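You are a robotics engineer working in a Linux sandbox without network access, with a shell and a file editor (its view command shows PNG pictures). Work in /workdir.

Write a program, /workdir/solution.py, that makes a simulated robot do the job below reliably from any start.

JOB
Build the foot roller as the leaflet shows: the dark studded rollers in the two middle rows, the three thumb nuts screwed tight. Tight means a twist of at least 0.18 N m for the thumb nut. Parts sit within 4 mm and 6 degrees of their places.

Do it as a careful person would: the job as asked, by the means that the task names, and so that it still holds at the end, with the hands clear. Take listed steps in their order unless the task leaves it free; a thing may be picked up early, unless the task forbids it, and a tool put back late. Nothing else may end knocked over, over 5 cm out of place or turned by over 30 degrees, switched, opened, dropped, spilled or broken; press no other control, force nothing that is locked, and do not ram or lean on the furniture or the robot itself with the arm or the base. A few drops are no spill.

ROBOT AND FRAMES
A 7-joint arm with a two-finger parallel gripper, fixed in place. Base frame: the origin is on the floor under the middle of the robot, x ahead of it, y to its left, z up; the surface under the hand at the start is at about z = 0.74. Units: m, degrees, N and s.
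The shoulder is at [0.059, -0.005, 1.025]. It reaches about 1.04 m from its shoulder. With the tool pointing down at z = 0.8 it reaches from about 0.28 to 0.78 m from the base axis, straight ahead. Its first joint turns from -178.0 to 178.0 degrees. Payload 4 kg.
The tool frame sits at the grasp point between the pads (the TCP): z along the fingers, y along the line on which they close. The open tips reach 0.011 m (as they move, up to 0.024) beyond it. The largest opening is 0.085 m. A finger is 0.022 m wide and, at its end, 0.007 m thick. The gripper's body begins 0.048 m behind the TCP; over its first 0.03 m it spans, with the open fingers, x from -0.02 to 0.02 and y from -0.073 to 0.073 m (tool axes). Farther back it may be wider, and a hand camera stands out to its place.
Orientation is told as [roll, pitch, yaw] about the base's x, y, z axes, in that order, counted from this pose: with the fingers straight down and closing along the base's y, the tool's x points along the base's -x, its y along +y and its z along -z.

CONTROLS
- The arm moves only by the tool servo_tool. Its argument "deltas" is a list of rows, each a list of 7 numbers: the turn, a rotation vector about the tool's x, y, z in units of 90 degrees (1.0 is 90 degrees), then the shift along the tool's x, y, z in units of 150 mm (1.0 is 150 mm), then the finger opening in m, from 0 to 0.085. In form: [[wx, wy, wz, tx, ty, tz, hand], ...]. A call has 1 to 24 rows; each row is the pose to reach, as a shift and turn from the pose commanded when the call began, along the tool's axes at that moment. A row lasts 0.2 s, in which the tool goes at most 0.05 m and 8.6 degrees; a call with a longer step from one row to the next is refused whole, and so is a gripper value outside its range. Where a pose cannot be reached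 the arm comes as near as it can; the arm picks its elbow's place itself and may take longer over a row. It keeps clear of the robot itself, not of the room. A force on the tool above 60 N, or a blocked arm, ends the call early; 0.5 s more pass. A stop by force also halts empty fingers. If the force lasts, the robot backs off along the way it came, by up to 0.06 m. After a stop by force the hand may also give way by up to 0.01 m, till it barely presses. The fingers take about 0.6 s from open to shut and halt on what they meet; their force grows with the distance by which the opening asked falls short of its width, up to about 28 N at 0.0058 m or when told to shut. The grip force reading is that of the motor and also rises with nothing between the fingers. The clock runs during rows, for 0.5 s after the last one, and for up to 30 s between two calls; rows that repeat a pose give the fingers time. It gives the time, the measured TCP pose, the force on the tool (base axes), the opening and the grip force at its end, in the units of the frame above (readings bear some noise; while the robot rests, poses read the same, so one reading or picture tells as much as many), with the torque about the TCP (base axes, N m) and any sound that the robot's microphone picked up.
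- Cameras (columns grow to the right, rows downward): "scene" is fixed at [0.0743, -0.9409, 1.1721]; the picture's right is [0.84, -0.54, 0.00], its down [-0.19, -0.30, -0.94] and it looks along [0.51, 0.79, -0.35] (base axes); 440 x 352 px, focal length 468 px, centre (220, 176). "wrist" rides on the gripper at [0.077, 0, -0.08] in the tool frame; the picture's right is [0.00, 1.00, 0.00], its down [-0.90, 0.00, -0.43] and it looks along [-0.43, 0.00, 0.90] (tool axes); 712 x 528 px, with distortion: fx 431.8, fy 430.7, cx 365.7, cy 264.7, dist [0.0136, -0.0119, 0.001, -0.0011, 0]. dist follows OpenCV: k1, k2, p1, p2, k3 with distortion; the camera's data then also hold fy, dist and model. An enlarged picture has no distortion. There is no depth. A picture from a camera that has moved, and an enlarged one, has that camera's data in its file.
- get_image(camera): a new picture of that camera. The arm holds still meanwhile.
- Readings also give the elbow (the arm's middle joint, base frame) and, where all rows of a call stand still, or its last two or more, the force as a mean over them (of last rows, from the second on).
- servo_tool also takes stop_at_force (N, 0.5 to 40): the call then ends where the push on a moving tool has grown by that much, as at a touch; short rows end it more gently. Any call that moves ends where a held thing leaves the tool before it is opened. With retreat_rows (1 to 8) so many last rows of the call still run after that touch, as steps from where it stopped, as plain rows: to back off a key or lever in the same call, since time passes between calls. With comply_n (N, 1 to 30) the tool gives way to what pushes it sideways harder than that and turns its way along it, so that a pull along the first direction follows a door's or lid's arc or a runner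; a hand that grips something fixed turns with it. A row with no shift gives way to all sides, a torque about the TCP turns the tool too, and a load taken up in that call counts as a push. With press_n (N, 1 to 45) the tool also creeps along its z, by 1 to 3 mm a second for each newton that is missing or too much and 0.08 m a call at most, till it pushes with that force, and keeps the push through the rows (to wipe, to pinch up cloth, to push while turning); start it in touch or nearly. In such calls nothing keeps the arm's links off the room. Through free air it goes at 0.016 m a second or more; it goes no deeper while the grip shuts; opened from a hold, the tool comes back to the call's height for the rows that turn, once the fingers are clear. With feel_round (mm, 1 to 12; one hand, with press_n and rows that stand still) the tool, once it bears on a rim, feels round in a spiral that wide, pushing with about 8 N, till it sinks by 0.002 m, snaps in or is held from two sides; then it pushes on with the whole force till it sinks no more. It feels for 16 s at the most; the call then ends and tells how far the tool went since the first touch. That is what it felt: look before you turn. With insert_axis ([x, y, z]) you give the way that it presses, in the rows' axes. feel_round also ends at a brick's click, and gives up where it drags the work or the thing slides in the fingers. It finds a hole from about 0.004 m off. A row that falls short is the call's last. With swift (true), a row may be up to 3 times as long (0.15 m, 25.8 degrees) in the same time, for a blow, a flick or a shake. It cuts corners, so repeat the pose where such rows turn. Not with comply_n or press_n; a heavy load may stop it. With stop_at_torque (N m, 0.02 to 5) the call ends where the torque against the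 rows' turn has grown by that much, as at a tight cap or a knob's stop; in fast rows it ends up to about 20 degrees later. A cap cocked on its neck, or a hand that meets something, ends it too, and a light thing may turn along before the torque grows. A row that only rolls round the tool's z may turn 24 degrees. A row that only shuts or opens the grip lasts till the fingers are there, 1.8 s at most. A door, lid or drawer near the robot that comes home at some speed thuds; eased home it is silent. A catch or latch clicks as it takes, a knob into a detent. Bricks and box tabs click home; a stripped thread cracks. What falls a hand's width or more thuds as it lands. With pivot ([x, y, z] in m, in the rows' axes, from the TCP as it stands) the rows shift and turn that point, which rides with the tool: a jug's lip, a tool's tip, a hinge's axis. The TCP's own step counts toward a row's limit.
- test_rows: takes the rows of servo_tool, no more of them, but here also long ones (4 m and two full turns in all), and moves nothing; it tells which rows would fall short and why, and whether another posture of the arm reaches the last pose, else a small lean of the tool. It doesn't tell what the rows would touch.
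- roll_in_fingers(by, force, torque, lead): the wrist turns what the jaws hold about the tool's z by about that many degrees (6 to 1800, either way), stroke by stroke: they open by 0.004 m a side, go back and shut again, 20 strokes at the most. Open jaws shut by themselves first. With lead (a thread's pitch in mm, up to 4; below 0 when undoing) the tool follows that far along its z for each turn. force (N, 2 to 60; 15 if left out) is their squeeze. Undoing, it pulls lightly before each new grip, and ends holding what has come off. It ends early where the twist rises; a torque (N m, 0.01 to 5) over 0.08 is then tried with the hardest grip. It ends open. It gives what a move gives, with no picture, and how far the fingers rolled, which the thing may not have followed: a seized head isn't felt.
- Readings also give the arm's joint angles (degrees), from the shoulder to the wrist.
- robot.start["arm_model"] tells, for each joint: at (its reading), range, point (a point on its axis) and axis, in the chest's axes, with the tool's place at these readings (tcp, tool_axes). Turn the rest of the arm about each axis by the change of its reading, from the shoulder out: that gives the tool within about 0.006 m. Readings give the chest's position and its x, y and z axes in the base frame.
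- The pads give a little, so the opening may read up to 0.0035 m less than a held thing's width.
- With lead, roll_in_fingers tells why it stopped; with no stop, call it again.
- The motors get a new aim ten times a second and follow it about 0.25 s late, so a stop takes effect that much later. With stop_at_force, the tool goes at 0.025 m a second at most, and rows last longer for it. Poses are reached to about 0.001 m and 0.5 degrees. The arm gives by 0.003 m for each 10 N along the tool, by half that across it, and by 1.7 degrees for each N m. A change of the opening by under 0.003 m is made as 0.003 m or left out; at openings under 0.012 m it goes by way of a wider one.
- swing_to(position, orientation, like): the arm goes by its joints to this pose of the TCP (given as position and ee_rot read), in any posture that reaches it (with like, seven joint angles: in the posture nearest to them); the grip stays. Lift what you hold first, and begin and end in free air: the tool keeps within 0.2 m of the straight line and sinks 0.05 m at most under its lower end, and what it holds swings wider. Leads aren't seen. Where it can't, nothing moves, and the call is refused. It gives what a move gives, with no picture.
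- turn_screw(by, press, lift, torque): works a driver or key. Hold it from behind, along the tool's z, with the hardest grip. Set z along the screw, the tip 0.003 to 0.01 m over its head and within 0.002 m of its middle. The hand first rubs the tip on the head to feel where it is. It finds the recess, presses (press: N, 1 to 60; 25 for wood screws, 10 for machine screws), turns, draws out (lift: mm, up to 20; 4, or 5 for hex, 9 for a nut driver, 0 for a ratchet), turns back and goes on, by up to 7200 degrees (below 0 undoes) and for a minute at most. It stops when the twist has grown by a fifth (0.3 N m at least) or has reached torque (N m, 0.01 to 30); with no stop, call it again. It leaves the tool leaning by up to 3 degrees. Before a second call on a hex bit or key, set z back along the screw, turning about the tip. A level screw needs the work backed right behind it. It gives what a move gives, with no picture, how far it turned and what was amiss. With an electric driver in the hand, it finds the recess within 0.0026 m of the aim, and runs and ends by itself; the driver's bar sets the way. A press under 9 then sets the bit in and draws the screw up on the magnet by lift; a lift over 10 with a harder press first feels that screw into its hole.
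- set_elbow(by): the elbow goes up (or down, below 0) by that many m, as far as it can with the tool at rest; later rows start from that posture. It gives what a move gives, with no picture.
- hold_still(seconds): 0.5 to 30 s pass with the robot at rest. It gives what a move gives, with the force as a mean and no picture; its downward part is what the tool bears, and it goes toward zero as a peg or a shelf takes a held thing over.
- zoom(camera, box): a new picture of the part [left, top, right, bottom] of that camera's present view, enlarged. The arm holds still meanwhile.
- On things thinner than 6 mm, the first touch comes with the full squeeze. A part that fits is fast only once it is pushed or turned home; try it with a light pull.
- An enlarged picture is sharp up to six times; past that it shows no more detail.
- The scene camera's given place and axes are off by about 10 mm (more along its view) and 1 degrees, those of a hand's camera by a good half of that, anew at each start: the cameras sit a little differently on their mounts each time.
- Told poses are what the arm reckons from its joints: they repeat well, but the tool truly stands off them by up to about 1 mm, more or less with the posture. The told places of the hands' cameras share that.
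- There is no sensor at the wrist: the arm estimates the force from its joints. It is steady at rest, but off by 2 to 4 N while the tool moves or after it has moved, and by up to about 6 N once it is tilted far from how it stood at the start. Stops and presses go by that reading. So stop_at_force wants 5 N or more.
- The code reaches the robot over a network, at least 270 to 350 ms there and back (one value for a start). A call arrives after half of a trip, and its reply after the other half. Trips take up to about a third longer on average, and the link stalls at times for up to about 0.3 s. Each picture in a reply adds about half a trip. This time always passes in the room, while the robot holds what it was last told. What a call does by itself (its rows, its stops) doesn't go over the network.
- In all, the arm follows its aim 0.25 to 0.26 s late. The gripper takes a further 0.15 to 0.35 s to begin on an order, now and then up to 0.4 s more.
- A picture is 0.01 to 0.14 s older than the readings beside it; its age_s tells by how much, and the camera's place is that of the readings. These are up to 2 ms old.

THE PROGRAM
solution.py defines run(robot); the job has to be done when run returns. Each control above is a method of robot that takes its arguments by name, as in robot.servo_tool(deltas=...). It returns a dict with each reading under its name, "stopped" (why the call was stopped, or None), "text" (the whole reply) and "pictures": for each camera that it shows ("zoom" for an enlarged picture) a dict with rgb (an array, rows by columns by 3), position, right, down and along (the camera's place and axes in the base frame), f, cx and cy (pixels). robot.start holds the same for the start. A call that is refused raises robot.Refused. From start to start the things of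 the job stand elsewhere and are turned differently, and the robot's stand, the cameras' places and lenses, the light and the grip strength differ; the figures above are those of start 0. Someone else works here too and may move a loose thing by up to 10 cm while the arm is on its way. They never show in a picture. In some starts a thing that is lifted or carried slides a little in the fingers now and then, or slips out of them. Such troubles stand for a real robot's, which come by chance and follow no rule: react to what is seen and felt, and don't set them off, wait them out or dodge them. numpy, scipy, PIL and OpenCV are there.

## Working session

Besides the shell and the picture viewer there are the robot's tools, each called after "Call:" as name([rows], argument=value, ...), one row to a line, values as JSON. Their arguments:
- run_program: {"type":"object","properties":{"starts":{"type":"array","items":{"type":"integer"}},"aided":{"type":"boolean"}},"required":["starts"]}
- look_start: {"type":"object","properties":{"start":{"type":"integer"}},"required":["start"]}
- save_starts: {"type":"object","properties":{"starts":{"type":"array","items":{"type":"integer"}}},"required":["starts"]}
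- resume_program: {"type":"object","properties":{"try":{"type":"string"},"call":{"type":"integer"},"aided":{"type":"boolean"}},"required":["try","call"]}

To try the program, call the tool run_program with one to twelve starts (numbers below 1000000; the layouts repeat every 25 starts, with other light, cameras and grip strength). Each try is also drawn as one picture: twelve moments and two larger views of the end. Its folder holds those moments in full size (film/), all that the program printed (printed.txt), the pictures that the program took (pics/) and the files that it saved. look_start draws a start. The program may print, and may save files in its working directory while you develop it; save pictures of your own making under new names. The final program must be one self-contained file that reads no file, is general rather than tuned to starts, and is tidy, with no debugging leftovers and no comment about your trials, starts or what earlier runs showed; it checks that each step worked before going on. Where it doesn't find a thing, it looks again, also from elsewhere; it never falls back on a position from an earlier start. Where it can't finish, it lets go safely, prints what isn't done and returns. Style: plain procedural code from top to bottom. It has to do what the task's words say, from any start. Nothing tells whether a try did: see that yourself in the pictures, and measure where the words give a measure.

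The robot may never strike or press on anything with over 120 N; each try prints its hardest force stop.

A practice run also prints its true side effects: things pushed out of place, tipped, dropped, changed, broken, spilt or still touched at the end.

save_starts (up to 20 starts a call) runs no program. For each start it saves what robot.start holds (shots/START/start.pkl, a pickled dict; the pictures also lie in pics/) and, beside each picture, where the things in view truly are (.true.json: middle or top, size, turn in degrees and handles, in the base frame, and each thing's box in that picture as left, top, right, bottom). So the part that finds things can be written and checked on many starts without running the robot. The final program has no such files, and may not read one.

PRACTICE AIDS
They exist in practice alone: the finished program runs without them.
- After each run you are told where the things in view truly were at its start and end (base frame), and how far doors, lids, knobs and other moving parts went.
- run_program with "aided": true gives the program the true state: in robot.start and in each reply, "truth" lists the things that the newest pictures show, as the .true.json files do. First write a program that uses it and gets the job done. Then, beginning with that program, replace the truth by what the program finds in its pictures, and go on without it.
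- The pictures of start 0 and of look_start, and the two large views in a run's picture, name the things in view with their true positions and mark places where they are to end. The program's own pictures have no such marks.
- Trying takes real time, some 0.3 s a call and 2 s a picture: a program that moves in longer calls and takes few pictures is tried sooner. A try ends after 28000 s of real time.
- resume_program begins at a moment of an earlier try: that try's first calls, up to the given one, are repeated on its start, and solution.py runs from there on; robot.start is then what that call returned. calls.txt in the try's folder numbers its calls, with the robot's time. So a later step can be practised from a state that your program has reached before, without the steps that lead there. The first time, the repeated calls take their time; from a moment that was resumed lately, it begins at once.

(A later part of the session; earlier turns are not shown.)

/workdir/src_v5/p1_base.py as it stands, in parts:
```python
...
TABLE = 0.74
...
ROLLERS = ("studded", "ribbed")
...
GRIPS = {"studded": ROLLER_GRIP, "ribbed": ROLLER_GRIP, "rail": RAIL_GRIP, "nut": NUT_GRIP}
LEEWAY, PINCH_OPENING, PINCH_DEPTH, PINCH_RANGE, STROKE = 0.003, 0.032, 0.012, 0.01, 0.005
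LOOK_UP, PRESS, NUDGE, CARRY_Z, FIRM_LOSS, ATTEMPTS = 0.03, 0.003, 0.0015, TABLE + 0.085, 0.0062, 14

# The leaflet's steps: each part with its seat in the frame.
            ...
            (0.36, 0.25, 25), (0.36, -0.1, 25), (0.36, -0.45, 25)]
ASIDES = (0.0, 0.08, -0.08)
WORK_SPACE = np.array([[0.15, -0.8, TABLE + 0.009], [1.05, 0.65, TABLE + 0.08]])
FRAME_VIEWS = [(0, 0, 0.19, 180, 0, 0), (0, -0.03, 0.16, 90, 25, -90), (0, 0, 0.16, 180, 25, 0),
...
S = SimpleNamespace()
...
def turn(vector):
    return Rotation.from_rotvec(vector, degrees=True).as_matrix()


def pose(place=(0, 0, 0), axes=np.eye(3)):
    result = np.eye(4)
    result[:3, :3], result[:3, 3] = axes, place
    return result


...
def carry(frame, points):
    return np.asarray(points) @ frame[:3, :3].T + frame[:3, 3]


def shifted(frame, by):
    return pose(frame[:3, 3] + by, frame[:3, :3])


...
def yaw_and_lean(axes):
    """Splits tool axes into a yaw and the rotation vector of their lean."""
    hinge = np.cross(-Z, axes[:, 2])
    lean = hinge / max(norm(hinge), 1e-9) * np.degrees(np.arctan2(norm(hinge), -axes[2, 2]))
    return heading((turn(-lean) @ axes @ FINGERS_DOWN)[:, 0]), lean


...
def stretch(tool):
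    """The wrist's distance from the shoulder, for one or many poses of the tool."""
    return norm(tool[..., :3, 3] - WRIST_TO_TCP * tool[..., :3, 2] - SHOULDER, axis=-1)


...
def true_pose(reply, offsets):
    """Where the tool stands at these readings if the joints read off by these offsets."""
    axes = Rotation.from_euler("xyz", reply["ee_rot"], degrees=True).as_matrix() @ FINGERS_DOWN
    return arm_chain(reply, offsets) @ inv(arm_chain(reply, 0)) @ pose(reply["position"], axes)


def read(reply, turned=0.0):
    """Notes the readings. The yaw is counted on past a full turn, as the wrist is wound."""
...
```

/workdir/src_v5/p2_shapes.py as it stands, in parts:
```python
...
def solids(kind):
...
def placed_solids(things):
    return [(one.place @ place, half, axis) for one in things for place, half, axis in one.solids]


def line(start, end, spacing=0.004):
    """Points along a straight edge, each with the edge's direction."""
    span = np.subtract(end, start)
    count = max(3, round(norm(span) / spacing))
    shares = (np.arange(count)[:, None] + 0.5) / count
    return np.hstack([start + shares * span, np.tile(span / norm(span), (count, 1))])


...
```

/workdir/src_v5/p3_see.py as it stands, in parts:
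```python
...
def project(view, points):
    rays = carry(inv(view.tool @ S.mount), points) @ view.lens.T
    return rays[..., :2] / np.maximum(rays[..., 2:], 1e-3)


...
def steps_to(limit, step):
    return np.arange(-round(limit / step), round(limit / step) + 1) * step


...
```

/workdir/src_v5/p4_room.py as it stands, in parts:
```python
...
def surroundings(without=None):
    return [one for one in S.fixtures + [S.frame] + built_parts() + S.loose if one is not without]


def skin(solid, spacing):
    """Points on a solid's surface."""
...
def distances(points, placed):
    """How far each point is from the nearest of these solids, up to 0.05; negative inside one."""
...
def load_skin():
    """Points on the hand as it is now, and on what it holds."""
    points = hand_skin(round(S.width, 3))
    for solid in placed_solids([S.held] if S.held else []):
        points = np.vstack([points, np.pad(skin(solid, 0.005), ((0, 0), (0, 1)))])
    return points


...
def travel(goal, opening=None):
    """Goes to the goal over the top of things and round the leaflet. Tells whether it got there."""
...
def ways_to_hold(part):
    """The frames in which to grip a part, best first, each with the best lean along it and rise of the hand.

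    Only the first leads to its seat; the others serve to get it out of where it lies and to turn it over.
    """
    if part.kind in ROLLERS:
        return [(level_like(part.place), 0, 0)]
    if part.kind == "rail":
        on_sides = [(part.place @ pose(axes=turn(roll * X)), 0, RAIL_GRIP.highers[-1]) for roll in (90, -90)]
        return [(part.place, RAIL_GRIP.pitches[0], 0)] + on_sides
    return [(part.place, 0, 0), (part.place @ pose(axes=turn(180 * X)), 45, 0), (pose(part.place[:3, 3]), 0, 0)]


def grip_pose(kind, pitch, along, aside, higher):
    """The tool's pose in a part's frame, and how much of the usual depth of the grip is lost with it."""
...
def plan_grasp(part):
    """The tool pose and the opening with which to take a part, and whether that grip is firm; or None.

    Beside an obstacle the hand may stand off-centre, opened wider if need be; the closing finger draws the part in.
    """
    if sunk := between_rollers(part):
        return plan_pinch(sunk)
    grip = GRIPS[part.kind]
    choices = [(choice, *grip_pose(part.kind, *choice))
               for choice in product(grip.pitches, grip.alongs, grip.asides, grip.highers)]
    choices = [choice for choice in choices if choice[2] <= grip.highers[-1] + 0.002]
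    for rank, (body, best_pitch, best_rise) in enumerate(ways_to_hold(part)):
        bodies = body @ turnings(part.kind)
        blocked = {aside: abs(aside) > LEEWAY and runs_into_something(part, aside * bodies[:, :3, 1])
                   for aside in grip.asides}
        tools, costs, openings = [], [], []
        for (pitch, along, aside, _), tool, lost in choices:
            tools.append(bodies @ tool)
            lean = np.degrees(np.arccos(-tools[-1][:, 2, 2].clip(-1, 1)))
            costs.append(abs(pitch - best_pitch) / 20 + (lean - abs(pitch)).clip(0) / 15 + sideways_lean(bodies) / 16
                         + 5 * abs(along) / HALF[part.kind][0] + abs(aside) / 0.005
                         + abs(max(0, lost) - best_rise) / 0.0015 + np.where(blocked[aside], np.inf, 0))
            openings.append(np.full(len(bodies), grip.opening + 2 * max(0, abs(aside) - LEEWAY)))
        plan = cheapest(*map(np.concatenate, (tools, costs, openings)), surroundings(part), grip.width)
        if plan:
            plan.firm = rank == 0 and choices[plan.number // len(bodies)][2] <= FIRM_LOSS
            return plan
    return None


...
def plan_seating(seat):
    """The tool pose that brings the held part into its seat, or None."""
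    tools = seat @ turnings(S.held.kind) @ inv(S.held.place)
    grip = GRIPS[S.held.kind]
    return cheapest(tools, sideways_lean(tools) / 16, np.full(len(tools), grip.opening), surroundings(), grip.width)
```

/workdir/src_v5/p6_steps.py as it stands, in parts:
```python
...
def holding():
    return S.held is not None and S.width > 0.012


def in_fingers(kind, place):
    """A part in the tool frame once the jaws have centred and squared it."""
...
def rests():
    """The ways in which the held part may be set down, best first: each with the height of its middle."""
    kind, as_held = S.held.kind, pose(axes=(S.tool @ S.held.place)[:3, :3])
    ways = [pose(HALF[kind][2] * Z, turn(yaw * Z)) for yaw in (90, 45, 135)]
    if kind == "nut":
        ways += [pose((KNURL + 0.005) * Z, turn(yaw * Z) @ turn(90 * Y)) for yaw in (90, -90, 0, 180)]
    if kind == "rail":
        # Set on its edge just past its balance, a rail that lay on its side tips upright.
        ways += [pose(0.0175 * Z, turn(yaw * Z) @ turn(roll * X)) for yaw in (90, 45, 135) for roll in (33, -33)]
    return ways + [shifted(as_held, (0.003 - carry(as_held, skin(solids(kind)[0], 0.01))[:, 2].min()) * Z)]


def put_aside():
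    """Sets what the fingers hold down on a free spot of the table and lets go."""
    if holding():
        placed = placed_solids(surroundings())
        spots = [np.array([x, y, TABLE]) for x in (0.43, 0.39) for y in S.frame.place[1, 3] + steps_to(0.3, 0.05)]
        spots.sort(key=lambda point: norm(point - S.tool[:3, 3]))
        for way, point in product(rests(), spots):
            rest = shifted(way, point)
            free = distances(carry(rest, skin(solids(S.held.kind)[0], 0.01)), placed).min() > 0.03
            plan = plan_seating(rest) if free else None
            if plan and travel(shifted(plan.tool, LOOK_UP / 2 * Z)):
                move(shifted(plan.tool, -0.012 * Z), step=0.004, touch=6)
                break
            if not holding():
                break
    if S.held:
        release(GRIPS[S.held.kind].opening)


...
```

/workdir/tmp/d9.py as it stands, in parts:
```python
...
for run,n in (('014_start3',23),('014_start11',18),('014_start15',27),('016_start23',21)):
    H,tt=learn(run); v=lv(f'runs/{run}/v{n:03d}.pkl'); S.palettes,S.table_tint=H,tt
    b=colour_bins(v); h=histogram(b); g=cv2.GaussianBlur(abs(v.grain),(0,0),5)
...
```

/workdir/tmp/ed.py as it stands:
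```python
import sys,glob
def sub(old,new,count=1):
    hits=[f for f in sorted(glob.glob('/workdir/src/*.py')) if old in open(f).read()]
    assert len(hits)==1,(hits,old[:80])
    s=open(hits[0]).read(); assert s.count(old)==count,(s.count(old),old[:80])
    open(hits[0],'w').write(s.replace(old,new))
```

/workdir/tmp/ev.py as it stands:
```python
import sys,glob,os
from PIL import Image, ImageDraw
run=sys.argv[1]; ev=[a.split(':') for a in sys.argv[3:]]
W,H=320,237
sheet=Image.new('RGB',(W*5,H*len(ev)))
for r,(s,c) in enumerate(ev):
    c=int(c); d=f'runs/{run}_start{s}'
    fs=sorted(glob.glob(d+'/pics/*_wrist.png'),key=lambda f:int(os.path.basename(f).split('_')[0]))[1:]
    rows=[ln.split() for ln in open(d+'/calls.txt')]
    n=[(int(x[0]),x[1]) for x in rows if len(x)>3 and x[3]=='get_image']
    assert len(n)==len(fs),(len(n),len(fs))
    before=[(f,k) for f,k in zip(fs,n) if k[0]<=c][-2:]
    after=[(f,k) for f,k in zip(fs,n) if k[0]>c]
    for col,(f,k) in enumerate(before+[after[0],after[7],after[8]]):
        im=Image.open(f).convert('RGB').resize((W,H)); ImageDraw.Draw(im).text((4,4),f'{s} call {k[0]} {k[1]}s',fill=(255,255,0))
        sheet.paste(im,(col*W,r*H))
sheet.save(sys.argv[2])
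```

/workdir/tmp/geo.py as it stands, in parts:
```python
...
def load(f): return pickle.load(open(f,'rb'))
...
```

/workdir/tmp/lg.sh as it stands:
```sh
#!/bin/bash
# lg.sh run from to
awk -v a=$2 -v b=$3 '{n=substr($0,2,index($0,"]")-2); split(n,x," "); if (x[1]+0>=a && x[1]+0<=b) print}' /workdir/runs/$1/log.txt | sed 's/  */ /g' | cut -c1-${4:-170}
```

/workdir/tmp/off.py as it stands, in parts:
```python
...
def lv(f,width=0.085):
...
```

```bash
cd /workdir; cat tmp/off.py | head -40; cat > tmp/d40.py <<'E'
import pickle, glob, numpy as np, time
exec(''.join(open(f).read() for f in sorted(glob.glob('src/p[0-9]*.py'))))
np.set_printoptions(precision=3, suppress=True, linewidth=200)
p=pickle.load(open('runs/052_start401/v011.pkl','rb'))
vars(S).update(p['state'])
part=[o for o in S.loose if o.kind=='rail'][0]
g=plan_grasp(part); print(g.tool, g.firm, g.opening, stretch(g.tool))
S.loose=[o for o in S.loose if o is not part]
S.tool=g.tool; S.width=0.02; S.opening=0
S.held=in_fingers('rail', inv(S.tool)@part.place); print(S.held.place)
S.tool=shifted(S.tool,0.04*Z)
print('stretch',stretch(S.tool))
def move(goal,*a,**k):
    print('move',goal[:3,3],yaw_and_lean(goal[:3,:3])); S.tool=goal; return True
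def set_fingers(o): pass
placed = placed_solids(surroundings())
spots = [np.array([x, y, TABLE]) for x in (0.43, 0.39) for y in S.frame.place[1, 3] + steps_to(0.3, 0.05)]
spots.sort(key=lambda point: norm(point - S.tool[:3, 3]))
for way in rests():
    out=[]
    for point in spots:
        rest=shifted(way,point)
        free = distances(carry(rest, skin(solids(S.held.kind)[0], 0.01)), placed).min() > 0.03
        plan = plan_seating(rest) if free else None
        out.append('-' if not free else 'n' if not plan else 'P')
    print(''.join(out))
print([ (o.kind,o.place[:3,3]) for o in surroundings() if o.kind not in ROLLERS])
E
python tmp/d40.py
```

```text
import pickle,glob,time,sys,os
exec(''.join(open(f).read() for f in sorted(glob.glob('/workdir/src/p[0-9]*.py'))))
np.set_printoptions(precision=2,suppress=True,linewidth=200)
NOM=np.array([[0,1,0],[-0.9023,0,-0.4312],[-0.4312,0,0.9023]])
NOMINAL=pose([0.077,0,-0.08],NOM.T)
def mount8():
    x=np.r_[np.array([-5.3,3.5,-5.6])/1000,np.radians([-0.41,-0.22,0.48])]
    return pose(NOMINAL[:3,3]+NOM.T@x[:3],(Rotation.from_rotvec(x[3:]).as_matrix()@NOM).T)
S.arm=pickle.load(open('/workdir/shots/0/start.pkl','rb'))['arm_model'];S.reply=None;S.mount=NOMINAL;S.built=[];S.missed=[];S.palettes={};S.doubt=0.001
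def lv(f,width=0.085):
    p=pickle.load(open(f,'rb'))
    if 'jpg' in p: p['rgb']=cv2.imdecode(p['jpg'],1)
    if 'state' in p: vars(S).update(p['state'])
    S.tool=p['tool'] if 'tool' in p else pose(p['p'],p['R']);S.width=p.get('width',width)
    if 'state' in p and 'reply' not in p['state']:
        S.offsets=0
        S.reply={'position':S.tool[:3,3],'ee_rot':Rotation.from_matrix(S.tool[:3,:3]@FINGERS_DOWN).as_euler('xyz',degrees=True),'joint angles':S.joints,'chest position':[0,0,1.025],'chest axes':np.eye(3)}
    v=develop(p);v.p=p;return v
def kind_of(n):
    return {'frame':'frame','rail':'rail','nut':'nut','leaflet':'leaflet'}.get(n.split()[-1],n.split()[0])
def true_things(T):
    out=[]
    for t in T:
        k=kind_of(t['name']);c=np.array(t['centre'],float)
        if k=='frame': out.append(thing(k,pose([c[0],c[1],TABLE],turn(Z*(t['yaw']+90)))))
        elif k=='rail': out.append(thing(k,pose(c,turn(Z*(t['yaw']+90)))))
        elif k=='leaflet': out.append(thing(k,pose(c,turn(Z*(t['yaw']+90))@turn(Y*30))))
        elif k in HALF: out.append(thing(k,pose(c,turn(Z*t['yaw']))))
    return out
def draw(v,items,scale=2,others=(),gain=1.0):
    im=np.clip(v.image[:,:,::-1]*115*gain,0,255).astype(np.uint8)
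    im=cv2.resize(im,None,fx=scale,fy=scale,interpolation=2)
    for it in items:
        e,_=seen_edges(v,it.kind,it.place,[o for o in others if o is not it])
        if not len(e):continue
        px,w=traced(v,e,it.place)
        for p,d in zip(px,w):
            q=(p+0.5)*scale-0.5
            cv2.line(im,tuple(np.rint((q-d*1.5)*16).astype(int)),tuple(np.rint((q+d*1.5)*16).astype(int)),(255,255,0),1,cv2.LINE_AA,4)
    return im
[[ 0.765  0.009  0.644  0.639]
 [-0.007 -1.     0.022 -0.568]
 [ 0.644 -0.022 -0.765  0.785]
 [ 0.     0.     0.     1.   ]] False 0.029 0.6887800141874316
[[-0.766 -0.643  0.    -0.013]
 [ 0.     0.     1.     0.   ]
 [-0.643  0.766  0.     0.028]
 [ 0.     0.     0.     1.   ]]
stretch 0.6897648316769665
--n-n---------nnnnnnnnnnnn
--n-n------------n-n-n-n-n
-------n-------n-------n-n
--n-----------nnnnnnnnnnnn
--n-----------nnnnnnnnnnnn
--n-n------------n-n-n-n-n
--n-n------------n-n-n-n-n
-----------------------n-n
-----------------------n-n
--------------------------
[('leaflet', array([ 0.879, -0.2  ,  0.74 ])), ('tray', array([ 0.645, -0.49 ,  0.74 ])), ('tray', array([0.645, 0.09 , 0.74 ])), ('frame', array([ 0.615, -0.197,  0.74 ])), ('rail', array([ 0.605, -0.078,  0.789])), ('rail', array([ 0.615, -0.197,  0.789])), ('nut', array([ 0.44 , -0.318,  0.749])), ('nut', array([ 0.456, -0.518,  0.749])), ('nut', array([ 0.761, -0.679,  0.749]))]
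```

```bash
cd /workdir; cat > tmp/d41.py <<'E'
import pickle, glob, numpy as np, time
exec(''.join(open(f).read() for f in sorted(glob.glob('src/p[0-9]*.py'))))
np.set_printoptions(precision=3, suppress=True, linewidth=200)
p=pickle.load(open('runs/052_start401/v011.pkl','rb'))
vars(S).update(p['state'])
part=[o for o in S.loose if o.kind=='rail'][0]
S.loose=[o for o in S.loose if o is not part]
placed = placed_solids(surroundings())
spots = [np.array([x, y, TABLE]) for x in (0.43, 0.39) for y in S.frame.place[1, 3] + steps_to(0.3, 0.05)]
body=pose(part.place[:3,3])
side=body@pose(axes=turn(90*X))
for higher in (0.009,0.006,0.003):
  for pitch in (0,10,20,30,40,50):
    for along in (0,-0.052):
        tool=body@grip_pose('rail',pitch,along,0,higher)[0]
        S.tool=tool; S.width=0.02
        S.held=in_fingers('rail', inv(S.tool)@side)
        out=[]
        for way in rests():
            n=0
            for point in spots:
                rest=shifted(way,point)
                free = distances(carry(rest, skin(solids(S.held.kind)[0], 0.01)), placed).min() > 0.03
                n+= bool(free and plan_seating(rest))
            out.append(n)
        print(higher,pitch,along,out)
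E
time python tmp/d41.py; sed -n 1,215p src/p2_shapes.py | grep -n "def hand_solids" -A32
```

```text
0.009 0 0 [0, 0, 0, 0, 0, 4, 0, 0, 2, 0]
0.009 0 -0.052 [0, 0, 0, 0, 0, 3, 0, 1, 2, 0]
0.009 10 0 [0, 0, 0, 0, 0, 3, 0, 1, 2, 0]
0.009 10 -0.052 [0, 0, 0, 1, 0, 2, 0, 2, 2, 0]
0.009 20 0 [0, 0, 0, 2, 0, 2, 0, 2, 2, 0]
0.009 20 -0.052 [0, 0, 0, 4, 0, 2, 0, 2, 2, 0]
0.009 30 0 [0, 0, 0, 4, 5, 2, 0, 2, 2, 0]
0.009 30 -0.052 [0, 0, 0, 6, 6, 2, 0, 2, 2, 0]
0.009 40 0 [0, 0, 0, 0, 0, 0, 0, 0, 0, 0]
0.009 40 -0.052 [0, 0, 0, 0, 0, 0, 0, 0, 0, 0]
0.009 50 0 [0, 0, 0, 0, 0, 0, 0, 0, 0, 0]
0.009 50 -0.052 [0, 0, 0, 0, 0, 0, 0, 0, 0, 0]
0.006 0 0 [0, 0, 0, 0, 2, 4, 0, 0, 2, 0]
0.006 0 -0.052 [0, 0, 0, 0, 3, 3, 0, 1, 2, 0]
0.006 10 0 [0, 0, 0, 0, 0, 3, 0, 1, 2, 0]
0.006 10 -0.052 [0, 0, 0, 1, 0, 2, 0, 2, 2, 0]
0.006 20 0 [0, 0, 0, 2, 1, 2, 0, 2, 2, 0]
0.006 20 -0.052 [0, 0, 0, 4, 1, 2, 0, 2, 2, 0]
0.006 30 0 [0, 0, 0, 4, 0, 2, 0, 2, 2, 0]
0.006 30 -0.052 [0, 0, 0, 6, 0, 2, 0, 2, 2, 0]
0.006 40 0 [0, 0, 0, 0, 0, 0, 0, 0, 0, 0]
0.006 40 -0.052 [0, 0, 0, 0, 0, 0, 0, 0, 0, 0]
0.006 50 0 [0, 0, 0, 0, 0, 0, 0, 0, 0, 0]
0.006 50 -0.052 [0, 0, 0, 0, 0, 0, 0, 0, 0, 0]
0.003 0 0 [0, 0, 0, 0, 0, 0, 0, 0, 0, 0]
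0.003 0 -0.052 [0, 0, 0, 0, 0, 0, 0, 0, 0, 0]
0.003 10 0 [0, 0, 0, 0, 0, 0, 0, 0, 0, 0]
0.003 10 -0.052 [0, 0, 0, 0, 0, 0, 0, 0, 0, 0]
0.003 20 0 [0, 0, 0, 0, 0, 0, 0, 0, 0, 0]
0.003 20 -0.052 [0, 0, 0, 0, 0, 0, 0, 0, 0, 0]
0.003 30 0 [0, 0, 0, 0, 0, 0, 0, 0, 0, 0]
0.003 30 -0.052 [0, 0, 0, 0, 0, 0, 0, 0, 0, 0]
0.003 40 0 [0, 0, 0, 0, 0, 0, 0, 0, 0, 0]
0.003 40 -0.052 [0, 0, 0, 0, 0, 0, 0, 0, 0, 0]
0.003 50 0 [0, 0, 0, 0, 0, 0, 0, 0, 0, 0]
0.003 50 -0.052 [0, 0, 0, 0, 0, 0, 0, 0, 0, 0]
84:def hand_solids(opening):
85-    """The fingers, the palm, the wrist and what is fixed to it, in the tool frame."""
86-    return finger_solids(opening) + [
87-        box(about(0.02), about(0.058), (-0.095, -0.068)), box(about(0.038), about(0.038), (-0.17, -0.09), 2),
88-        box(about(0.047), about(0.047), (-0.36, -0.15), 2), box((0.055, 0.097), about(0.017), (-0.117, -0.073)),
89-        box((-0.054, -0.03), about(0.018), (-0.117, -0.077)), box((0.03, 0.076), about(0.046), (-0.167, -0.123))]
90-
91-
92-def placed_solids(things):
93-    return [(one.place @ place, half, axis) for one in things for place, half, axis in one.solids]
94-
95-
96-def line(start, end, spacing=0.004):
97-    """Points along a straight edge, each with the edge's direction."""
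98-    span = np.subtract(end, start)
99-    count = max(3, round(norm(span) / spacing))
100-    shares = (np.arange(count)[:, None] + 0.5) / count
101-    return np.hstack([start + shares * span, np.tile(span / norm(span), (count, 1))])
102-
103-
104-def arc(middle, u, v, radius, half_angle, count):
105-    angles = ((np.arange(count)[:, None] + 0.5) / count * 2 - 1) * half_angle
106-    return np.hstack([middle + radius * (np.cos(angles) * u + np.sin(angles) * v),
107-                      np.cos(angles) * v - np.sin(angles) * u])
108-
109-
110-def facing(axis, eye):
111-    """The eye's distance from an axis, the way toward it and the way across."""
112-    toward = eye - axis * (eye @ axis) + 1e-9
113-    return norm(toward), toward / norm(toward), np.cross(axis, toward / norm(toward))
114-
115-
116-def drum_edges(axis, ends, radius, eye, count):
real	0m49.763s
user	0m49.741s
sys	0m0.066s
```

```bash
cd /workdir; cat > tmp/d42.py <<'E'
exec(open('tmp/off.py').read())
cell=0.002
xs=np.arange(0.1,1.1,cell); ys=np.arange(0.7,-0.95,-cell)
for name,run in (('a','052_start401'),):
    acc=np.zeros((len(xs),len(ys),3)); cnt=np.zeros((len(xs),len(ys),1))
    for n in range(1,11):
        v=lv(f'runs/{run}/v{n:03d}.pkl')
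        v.tool=true_pose(v.reply,S.offsets)
        P=np.stack(np.meshgrid(xs[::-1],ys,indexing='ij'),-1).reshape(-1,2); P=np.c_[P,np.full(len(P),TABLE)]
        cam=carry(inv(v.tool@S.mount),P)
        px=project(v,P)
        ok=(cam[:,2]>0.05)&(px[:,0]>1)&(px[:,0]<710)&(px[:,1]>1)&(px[:,1]<330)
        rgb=v.p['rgb']
        val=np.zeros((len(P),3)); val[ok]=rgb[px[ok,1].astype(int),px[ok,0].astype(int)]
        acc+=val.reshape(acc.shape); cnt+=ok.reshape(cnt.shape)
    im=(acc/np.maximum(cnt,1)).astype(np.uint8)[:,:,::-1].copy()
    for x in np.arange(0.1,1.1,0.1):
        r=int((xs[-1]-x)/cell); cv2.putText(im,f'{x:.1f}',(0,r),0,0.4,(0,255,255)); cv2.line(im,(20,r),(40,r),(0,255,255))
    for y in np.arange(-0.9,0.7,0.1):
        c=int((0.7-y)/cell); cv2.putText(im,f'{y:.1f}',(c,12),0,0.4,(0,255,255))
    cv2.imwrite('tmp/o.png',im)
E
python tmp/d42.py
```

```text
(no output)
```

View /workdir/tmp/o.png

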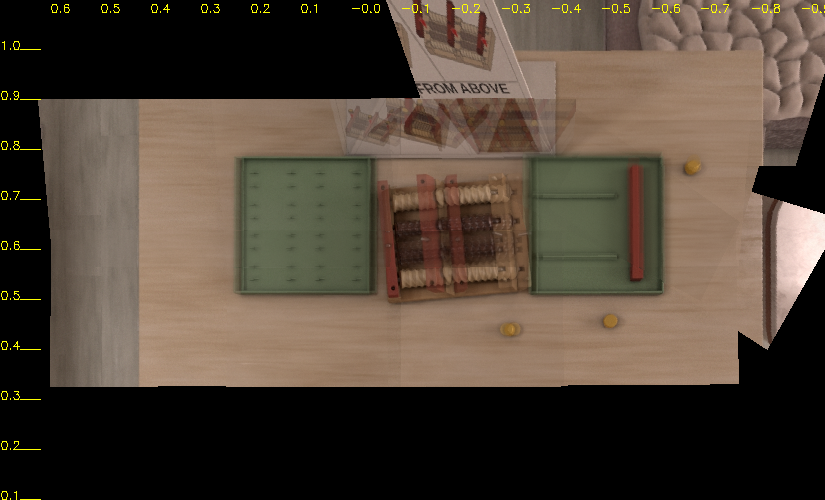

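```bash
cd /workdir; sed -i 's/(px\[:,1\]<330)/((px[:,1]<330)|((px[:,1]<526)\&(abs(px[:,0]-365)<110)))/' tmp/d42.py; python tmp/d42.py; python - <<'E'
import glob,json,numpy as np
P=[]
for f in sorted(glob.glob('/workdir/shots/*/pics/*scene*.true.json')+glob.glob('/workdir/shots/*/*scene*.true.json')):
    T=json.load(open(f))
    T=T if isinstance(T,list) else T.get('things',T)
    for t in T:
        if 'frame' in t['name']: P.append(t.get('centre',t.get('middle')))
P=np.array(P); print(len(P),P.min(0),P.max(0))
E
```

```text
25 [ 0.609 -0.2    0.774] [ 0.648 -0.013  0.774]
```

View /workdir/tmp/o.png

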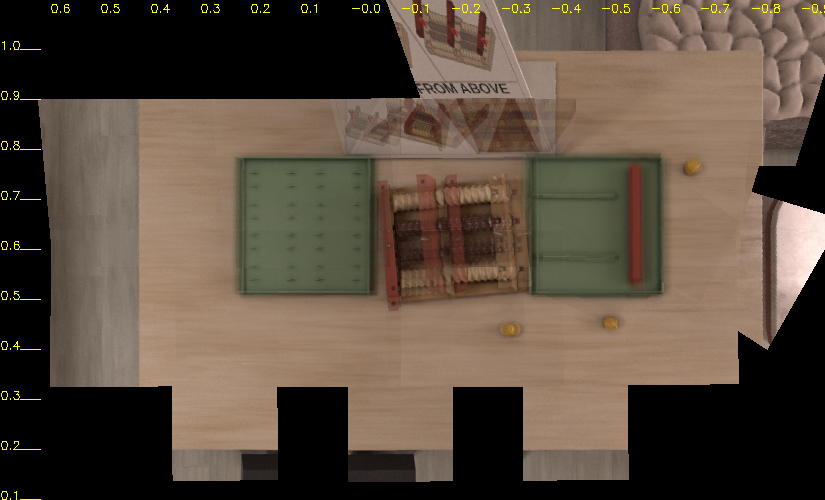

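```bash
cd /workdir; cat > tmp/e.py <<'E'
exec(open('/workdir/tmp/ed.py').read())
sub('''    kind, as_held = S.held.kind, pose(axes=(S.tool @ S.held.place)[:3, :3])
''','''    kind, as_held = S.held.kind, (S.tool @ S.held.place)[:3, :3]
''')
sub('''        ways += [pose(0.0175 * Z, turn(yaw * Z) @ turn(roll * X)) for yaw in (90, 45, 135) for roll in (33, -33)]
    return ways + [shifted(as_held, (0.003 - carry(as_held, skin(solids(kind)[0], 0.01))[:, 2].min()) * Z)]
''','''        ways += [pose(0.0175 * Z, turn(yaw * Z) @ turn(roll * X))
                 for yaw, roll in product((90, 60, 120, 30, 150, 0), (33, -33))]
    height = 0.003 - (skin(solids(kind)[0], 0.01) @ as_held[2]).min()
    return ways + [pose(height * Z, turn(yaw * Z) @ as_held) for yaw in (0, 45, -45, 90, -90)]
''')
sub('''    """Sets what the fingers hold down on a free spot of the table and lets go."""''',
    '''    """Sets what the fingers hold down on a free spot of the table, or else on what is below, and lets go."""''')
sub('''        spots = [np.array([x, y, TABLE]) for x in (0.43, 0.39) for y in S.frame.place[1, 3] + steps_to(0.3, 0.05)]
''','''        spots = [np.array([x, y, TABLE]) for x in SPARE_X for y in S.frame.place[1, 3] + steps_to(0.3, 0.05)]
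''')
sub('''            if plan and travel(shifted(plan.tool, LOOK_UP / 2 * Z)):
                move(shifted(plan.tool, -0.012 * Z), step=0.004, touch=6)
                break
            if not holding():
                break
    if S.held:
''','''            if plan and travel(shifted(plan.tool, LOOK_UP / 2 * Z)) or not holding():
                break
    if holding():
        lowest = carry(S.tool, load_skin()[:, :3])[:, 2].min()
        move(shifted(S.tool, (TABLE - 0.012 - lowest) * Z), step=0.004, touch=6)
    if S.held:
''')
sub('''ASIDES = (0.0, 0.08, -0.08)
''','''ASIDES = (0.0, 0.08, -0.08)
''')
sub('''LEEWAY, PINCH_OPENING, PINCH_DEPTH, PINCH_RANGE, STROKE = 0.003, 0.032, 0.012, 0.01, 0.005
''','''LEEWAY, PINCH_OPENING, PINCH_DEPTH, PINCH_RANGE, STROKE = 0.003, 0.032, 0.012, 0.01, 0.005
TURNING_PITCH, SPARE_X = 30, (0.43, 0.39, 0.35)
''')
sub('''    Only the first leads to its seat; the others serve to get it out of where it lies and to turn it over.
''','''    Only the first leads to its seat; the others serve to get it out of where it lies and to turn it over.
    A raised grip leaves room for turning it, which a hand that leans much can't do anyway.
''')
sub('''            costs.append(abs(pitch - best_pitch) / 20''','''            wanted_rise = best_rise * (abs(pitch) <= TURNING_PITCH)
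            costs.append(abs(pitch - best_pitch) / 20''')
sub('''abs(max(0, lost) - best_rise) / 0.0015''','''abs(max(0, lost) - wanted_rise) / 0.0015''')
E
python tmp/e.py; cat > tmp/d43.py <<'E'
import pickle, glob, numpy as np, time, json, sys
exec(open('tmp/off.py').read())
p=pickle.load(open('runs/052_start401/v011.pkl','rb'))
vars(S).update(p['state'])
part=[o for o in S.loose if o.kind=='rail'][0]
g=plan_grasp(part); print(g.tool[:3,3]*1000, yaw_and_lean(g.tool[:3,:3]), g.firm)
S.loose=[o for o in S.loose if o is not part]
placed = placed_solids(surroundings())
spots = [np.array([x, y, TABLE]) for x in SPARE_X for y in S.frame.place[1, 3] + steps_to(0.3, 0.05)]
def count():
    out=[]
    for way in rests():
        n=0
        for point in spots:
            rest=shifted(way,point)
            free = distances(carry(rest, skin(solids(S.held.kind)[0], 0.01)), placed).min() > 0.03
            n+= bool(free and plan_seating(rest))
        out.append(n)
    return out
S.tool=g.tool;S.width=0.02;S.held=in_fingers('rail', inv(S.tool)@part.place); t=time.time(); print(count(),time.time()-t)
body=pose(part.place[:3,3])
side=body@pose(axes=turn(90*X))
for higher in (0.009,):
  for pitch in (0,10,20,30):
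    for along in (0,-0.052):
        tool=body@grip_pose('rail',pitch,along,0,higher)[0]
        S.tool=tool; S.width=0.02
        S.held=in_fingers('rail', inv(S.tool)@side)
        print(higher,pitch,along,count())
E
python tmp/d43.py
```

```text
[ 638.63 -567.73  776.25] (np.float64(-179.94416095690136), array([  1.4 , -40.08,   0.  ])) False
[0, 0, 0, 0, 0, 0, 0, 0, 0, 0, 0, 0, 0, 0, 0, 3, 11, 6, 21, 27] 6.405510902404785
0.009 0 0 [0, 0, 0, 1, 5, 4, 8, 0, 10, 6, 6, 0, 8, 10, 1, 10, 18, 13, 21, 27]
0.009 0 -0.052 [0, 0, 0, 1, 6, 3, 4, 1, 15, 4, 3, 0, 9, 10, 0, 9, 18, 13, 20, 27]
0.009 10 0 [0, 0, 0, 2, 7, 3, 8, 2, 14, 4, 6, 1, 9, 10, 1, 7, 18, 13, 21, 27]
0.009 10 -0.052 [0, 0, 0, 3, 8, 4, 2, 4, 17, 3, 3, 0, 9, 6, 0, 4, 15, 9, 20, 27]
0.009 20 0 [0, 0, 0, 5, 8, 4, 6, 4, 15, 3, 5, 1, 9, 6, 1, 4, 15, 9, 21, 27]
0.009 20 -0.052 [0, 0, 0, 7, 9, 5, 2, 6, 17, 2, 1, 0, 9, 4, 0, 3, 11, 7, 20, 27]
0.009 30 0 [0, 0, 0, 8, 12, 5, 5, 7, 15, 2, 3, 1, 9, 3, 1, 3, 11, 7, 21, 27]
0.009 30 -0.052 [0, 0, 0, 10, 13, 7, 3, 7, 18, 2, 0, 0, 9, 3, 0, 3, 11, 6, 20, 27]
```

```bash
cd /workdir; cat > src/s401.py <<'E'
RESUME="/workdir/tmp/r401.pkl"
ONLY_KIND=True
ATTEMPTS=6
E
tmp/build.sh dev src/s401.py; cat src/stress3.py src/stress4.py
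```

```text
1701 solution.py

# ---- dev only: lets go of the carried part somewhere along its way, to practise the recovery
STRESS = SimpleNamespace(rng=None, held=None, left=0, count={}, p=0.75, most=2)
def stress(robot, k):
    rows = np.array(k["deltas"])
    T = STRESS
    if T.rng is None: T.rng = np.random.default_rng(int(robot.start["pictures"]["wrist"]["rgb"].sum()) + 1)
    if not holding() or rows[0, 6] > 0: return robot.servo_tool(**k)
    if T.held is not S.held:
        T.held, n = S.held, len(S.built)
        T.count[n] = T.count.get(n, 0) + 1
        far = norm((S.tool[:3, 3] - S.frame.place[:3, 3])[:2])
        T.left = max(0.04, far + T.rng.uniform(-0.12, 0.2)) if T.count[n] == 1 and T.rng.random() < {"nut": 0.8, "rail": 0.5}.get(S.held.kind, 0.12) else 9
    lengths = np.cumsum(norm(np.diff(np.vstack([np.zeros(3), rows[:, 3:6] * 0.15]), axis=0), axis=1))
    if lengths[-1] < T.left or "stop_at_force" in k and k["stop_at_force"] < 8:
        T.left -= lengths[-1]
        return robot.servo_tool(**k)
    i = int(np.searchsorted(lengths, T.left))
    rows = rows[:i + 4]
    rows[max(0, i - 1):, 6] = S.width + 0.008
    T.left = 9
    robot.servo_tool(deltas=rows.tolist())
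    r = dict(robot.servo_tool(deltas=[[0, 0, 0, 0, 0, 0, S.width + 0.008]] * 2))
    r["gripper_width"], r["stopped"] = 0.0, "stopped STRESS drop"
    return r

# ---- dev only: misjudges the held nut, to practise the insertion's fallback
_see_held = see_held
BIAS = SimpleNamespace(held=None, n=0, looks=0, last=np.zeros(3))
def see_held(view):
    B = BIAS
    if S.held.kind != "nut": return _see_held(view)
    if B.held is not S.held: B.held, B.n, B.looks, B.last = S.held, B.n + 1, 0, np.zeros(3)
    S.held.place = shifted(S.held.place, -B.last)
    ok = _see_held(view)
    B.looks += 1
    mode = (B.n + int(S.mount[0, 3] * 1e5)) % 3
    world = 0.0035 * Z * (mode != 1) + 0.003 * X * (mode != 0) * (B.looks <= 2)
    B.last = view.tool[:3, :3].T @ world
    S.held.place = shifted(S.held.place, B.last)
    log("BIAS", world * 1000)
    return ok
```

Call:
resume_program(try="050_start401", call=376, aided=true)

```text
start 401: the program ran to its end; ended at 1316 s after 263 calls; force stops 0; side effects: none; picture: runs/053_start401/film.png
truly, at the start (base frame, m): foot roller frame middle [0.615, -0.197, 0.774], turned -85.0 degrees; ribbed roller middle [0.552, 0.154, 0.762], turned -90.0 degrees; ribbed roller middle [0.614, 0.026, 0.762], turned -90.0 degrees; studded roller middle [0.552, 0.026, 0.762], turned -90.0 degrees; studded roller middle [0.676, 0.154, 0.762], turned -90.0 degrees; studded roller middle [0.676, 0.026, 0.762], turned -90.0 degrees; studded roller middle [0.738, 0.026, 0.762], turned -90.0 degrees; ribbed roller middle [0.614, 0.154, 0.762], turned -90.0 degrees; ribbed roller middle [0.738, 0.154, 0.762], turned -90.0 degrees; cover rail middle [0.645, -0.4, 0.762], turned -90.0 degrees; cover rail middle [0.645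, -0.452, 0.762], turned -90.0 degrees; cover rail middle [0.645, -0.504, 0.762], turned -90.0 degrees; thumb nut middle [0.457, -0.518, 0.748], turned 102.0 degrees; thumb nut middle [0.44, -0.318, 0.748], turned 115.0 degrees; thumb nut middle [0.76, -0.678, 0.748], turned 77.0 degrees; roller tray middle [0.645, 0.09, 0.748], turned -90.0 degrees
truly, at the end (base frame, m): foot roller frame middle [0.615, -0.197, 0.774], turned -85.0 degrees; ribbed roller middle [0.543, -0.263, 0.773], turned -85.0 degrees; ribbed roller middle [0.533, -0.145, 0.773], turned -85.0 degrees; studded roller middle [0.585, -0.14, 0.773], turned -85.0 degrees; studded roller middle [0.647, -0.254, 0.773], turned -85.0 degrees; studded roller middle [0.636, -0.136, 0.773], turned -85.0 degrees; studded roller middle [0.595, -0.259, 0.773], turned -85.0 degrees; ribbed roller middle [0.699, -0.25, 0.773], turned -85.0 degrees; ribbed roller middle [0.688, -0.131, 0.773], turned -85.0 degrees; cover rail middle [0.605, -0.078, 0.789], turned -85.0 degrees; cover rail middle [0.615, -0.197, 0.789], turned -85.0 degrees; cover rail middle [0.625, -0.315, 0.789], turned -85.0 degrees; thumb nut middle [0.457, -0.518, 0.748], turned 102.0 degrees; thumb nut middle [0.44, -0.318, 0.748], turned 115.0 degrees; thumb nut middle [0.76, -0.678, 0.748], turned 77.0 degrees; roller tray middle [0.645, 0.09, 0.748], turned -90.0 degrees
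left: [] []
notes: pick@52 pick@115 pick@182 | pics 46 calls 263 cpu 147
```

```bash
cd /workdir; tmp/lg.sh 053_start401 0 300 200; python tmp/ev.py 050 tmp/o.png 408:120 408:261 408:382 408:501 411:405
```

```text
[ 27 714] survey v7 missing [0, 0, 0, 0] least merit 0.56 cpu13
[ 36 742] examine None v10 at [ 647. -569.] -> rai[ 647.7 -567.5 754.6] ax[-100. -1. 0.] zz0.00 m0.81/0.81 err [ 0.7 -0.5 -0.4] (tilt 90 yaw 99.0) cpu20
[ 36 742] take_stock None missing [0, 0, 0, 0] cpu34
[ 36 742] --- rail [ 0. -119. 49.]
[ 41 771] see_again True v11 [ 647.7 -567.3 755.5] err [ 0.7 -0.3 0.5] (tilt 90 yaw 99.0) tool [ 638.9 -568. 805.6] y-179 l40 j[-53. 70. 9. 43. -54. 54. 84.] 
[ 52 787] pick False w 0.02 [ 638.8 -566.6 815.9] y-179 l40 firm False 
[ 52 787] build_in None 
[ 56 806] STOP servo_tool in row 8: the force on the tool ch [0.3418, -0.4464, 0.7706] [0.0, 4.2, 0.3] 0.02
[ 58 810] put_aside None [ 341.1 -446.9 799.9] y-179 l40 cpu7
[ 87 861] survey v18 missing [0, 0, 0, 0] least merit 0.57 cpu13
[ 96 888] examine None v21 at [ 346. -443.] -> rai[ 350.5 -446.7 748.8] ax[-100. -1. -0.] zz-0.03 m0.78/0.78 err [ 1.5 -0.7 -0.2] (tilt 90 yaw -119.0) cpu19
[ 96 888] take_stock None missing [0, 0, 0, 0] cpu32
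[ 96 888] --- rail [ 0. -119. 49.]
[104 932] see_again True v22 [ 349.8 -446.6 747.7] err [ 0.8 -0.6 -1.3] (tilt 90 yaw -119.0) tool [ 350.4 -444.8 806.7] y-180 l2 j[-48. 44. 13. 89. -11. 46. 66.] 
[115 948] pick False w 0.0203 [ 349.8 -444. 816. ] y-179 l5 firm False 
[115 948] build_in None 
[120 964] STOP servo_tool in row 8: the force on the tool ch [0.3265, -0.2974, 0.7679] [-2.0, 3.0, 0.1] 0.0203
[122 967] put_aside None [ 301.5 -297.3 783.9] y-90 l57 
[152 1024] survey v29 missing [0, 0, 0, 0] least merit 0.69 cpu13
[163 1059] examine None v32 at [ 339. -296.] -> rai[ 339. -297.8 749.8] ax[ -1. 100. 0.] zz1.00 m0.81/0.80 err [-0. 0.2 -0.2] (tilt 180 yaw -179.0) cpu20
[163 1059] take_stock None missing [0, 0, 0, 0] cpu33
[163 1059] --- rail [ 0. -119. 49.]
[171 1104] see_again True v33 [ 338.6 -297.9 750.2] err [-0.4 0.1 0.2] (tilt 180 yaw -179.0) tool [ 339.3 -293.8 800.2] y91 l20 j[-11. 34. 31. 128. -6. 10. -47.] 
[182 1122] STOP servo_tool in row 6: the held thing left the [0.3387, -0.2935, 0.8108] [0.0, 0.2, -1.0] 0.0
[182 1122] pick False w 0.0 [ 338.5 -293.6 810.6] y91 l20 firm True 
[182 1122] build_in None 
[184 1126] put_aside None [ 338.6 -294.1 840.7] y91 l20 
[213 1183] survey v40 missing [0, 0, 0, 0] least merit 0.63 cpu13
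[224 1217] examine None v43 at [ 339. -303.] -> rai[ 338.3 -297.1 749.5] ax[ -1. 100. 0.] zz1.00 m0.80/0.80 err [ 0.3 -0.1 -0.5] (tilt 180 yaw -179.0) cpu19
[224 1217] take_stock None missing [0, 0, 0, 0] cpu33
[224 1217] --- rail [ 0. -119. 49.]
[232 1262] see_again True v44 [ 337.9 -297.5 750.1] err [-0.1 -0.5 0.1] (tilt 180 yaw -179.0) tool [ 338.6 -293.1 800.6] y91 l20 j[-12. 34. 31. 128. -4. 10. -50.] 
[248 1290] see_held True v45 slid [-0.1 -0.1 0.1 0. 0.1 0.2] m 0.75/0.75 err [-0. 0. 0.3] (tilt 180 yaw -85.0) 
[248 1290] see_frame True v45 [ 0.2 0.3 0.5 -0. 0. -0.1] m 0.56/0.56 err [0.5 0.5 1. ] (tilt 0 yaw -85.0) 
[254 1301] press [-2.4, 2.8, 5.0] [0.6215, -0.3157, 0.8108]
[255 1302] insert True [ 621.3 -315.4 810.3] y-175 l20 j[-45. 51. -18. 80. 2. 35. 39.] off [-0.4 0. -0.3] 
[259 1308] see_frame True v46 [-0.3 -0.1 0. -0. 0. -0. ] m 0.52/0.52 err [0.2 0.4 1. ] (tilt 0 yaw -85.0) 
[259 1308] sits_right True [-1.1 0.2 -1.8 -0.1 -2.2 -0.4] m 0.71 err [ 0.8 -0.1 0.6] (tilt 180 yaw -85.0) 
```

View /workdir/tmp/o.png

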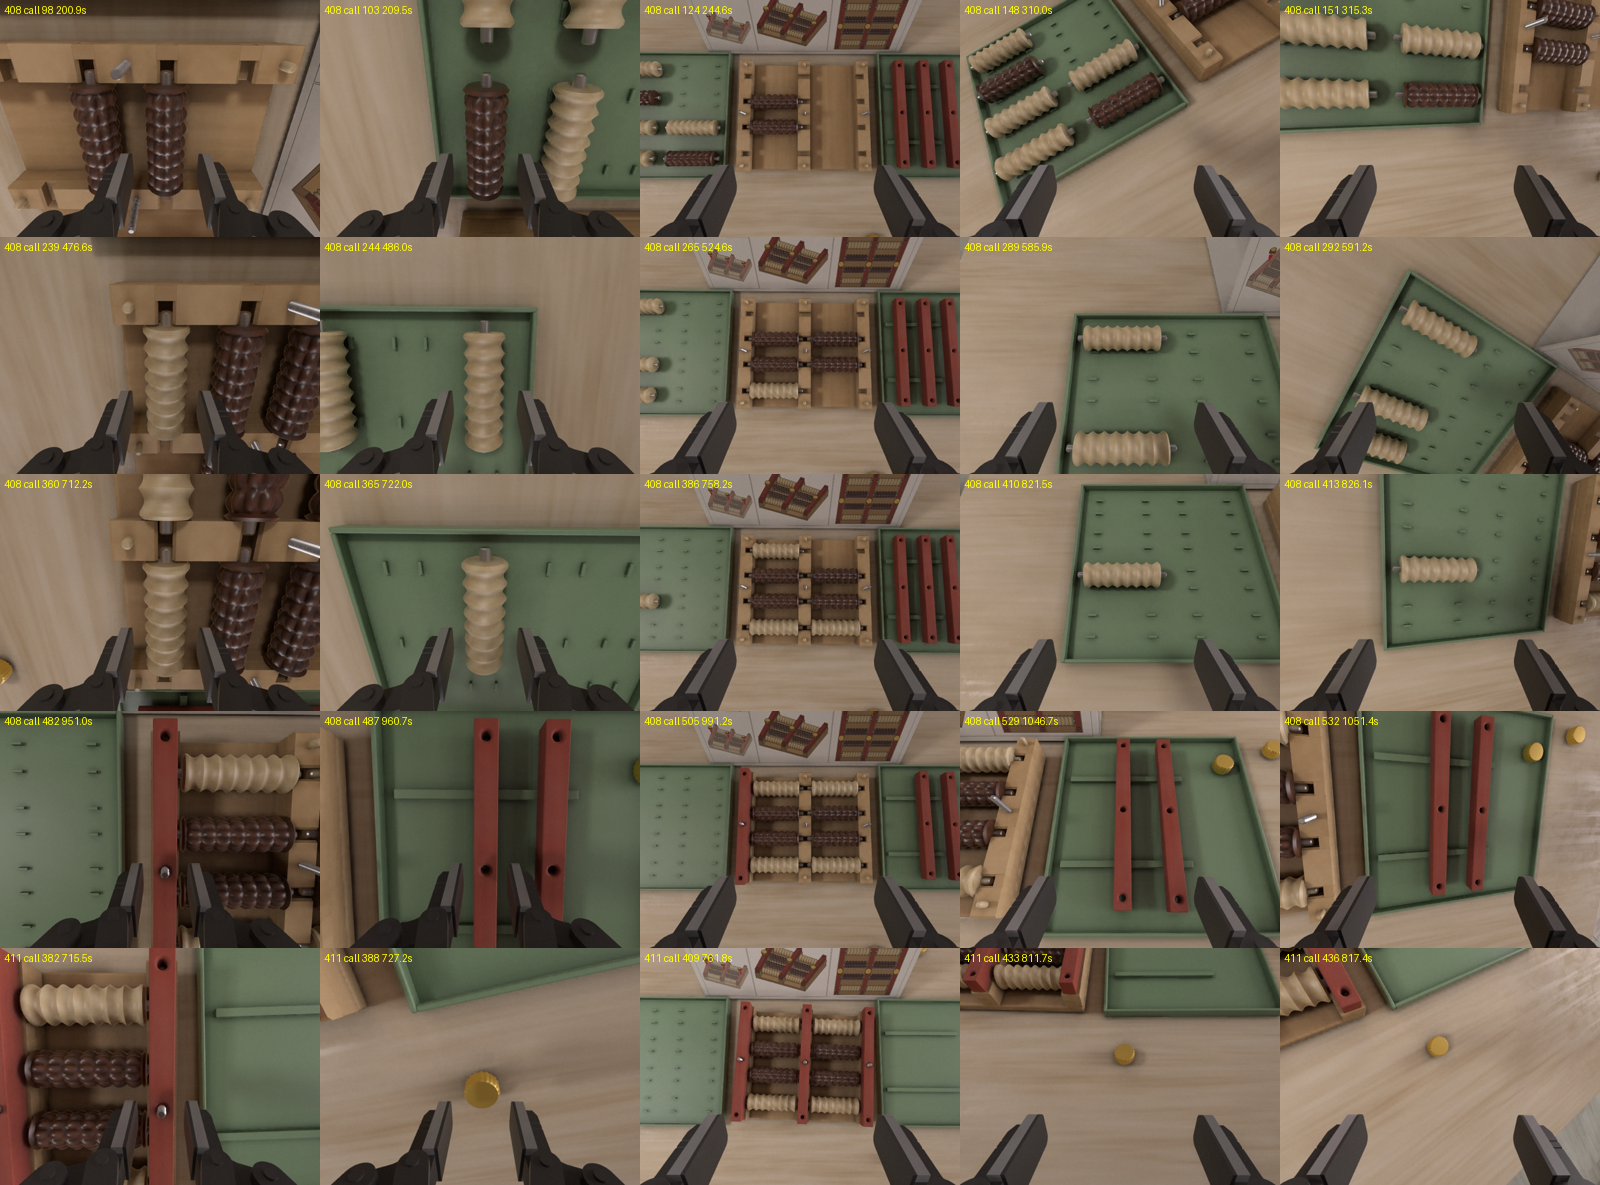

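```bash
cd /workdir; python - <<'E'
import pickle,cv2,numpy as np
def im(r,n): return cv2.imdecode(pickle.load(open(f'runs/{r}/v{n:03d}.pkl','rb'))['jpg'],1)[:,:,::-1]
a=[im('053_start401',n) for n in (30,33,46)]+[cv2.imread('runs/050_start401/pics/401_wrist.png')]
cv2.imwrite('tmp/o.png',np.vstack([np.hstack(a[:2]),np.hstack(a[2:])]))
E
grep -n "rail" src/p2_shapes.py src/p3_see.py
```

```text
src/p2_shapes.py:45:    """A tray of these half sizes, with the cleats that the rails lie on."""
src/p2_shapes.py:193:            own = outline(part.kind, carry(inv(part.seat), eye))[::1 if part.kind == "rail" else 4]
src/p2_shapes.py:205:    elif kind == "rail":
src/p3_see.py:65:    own = [] if kind in ("rail", "nut") else [thing(kind, place)]
```

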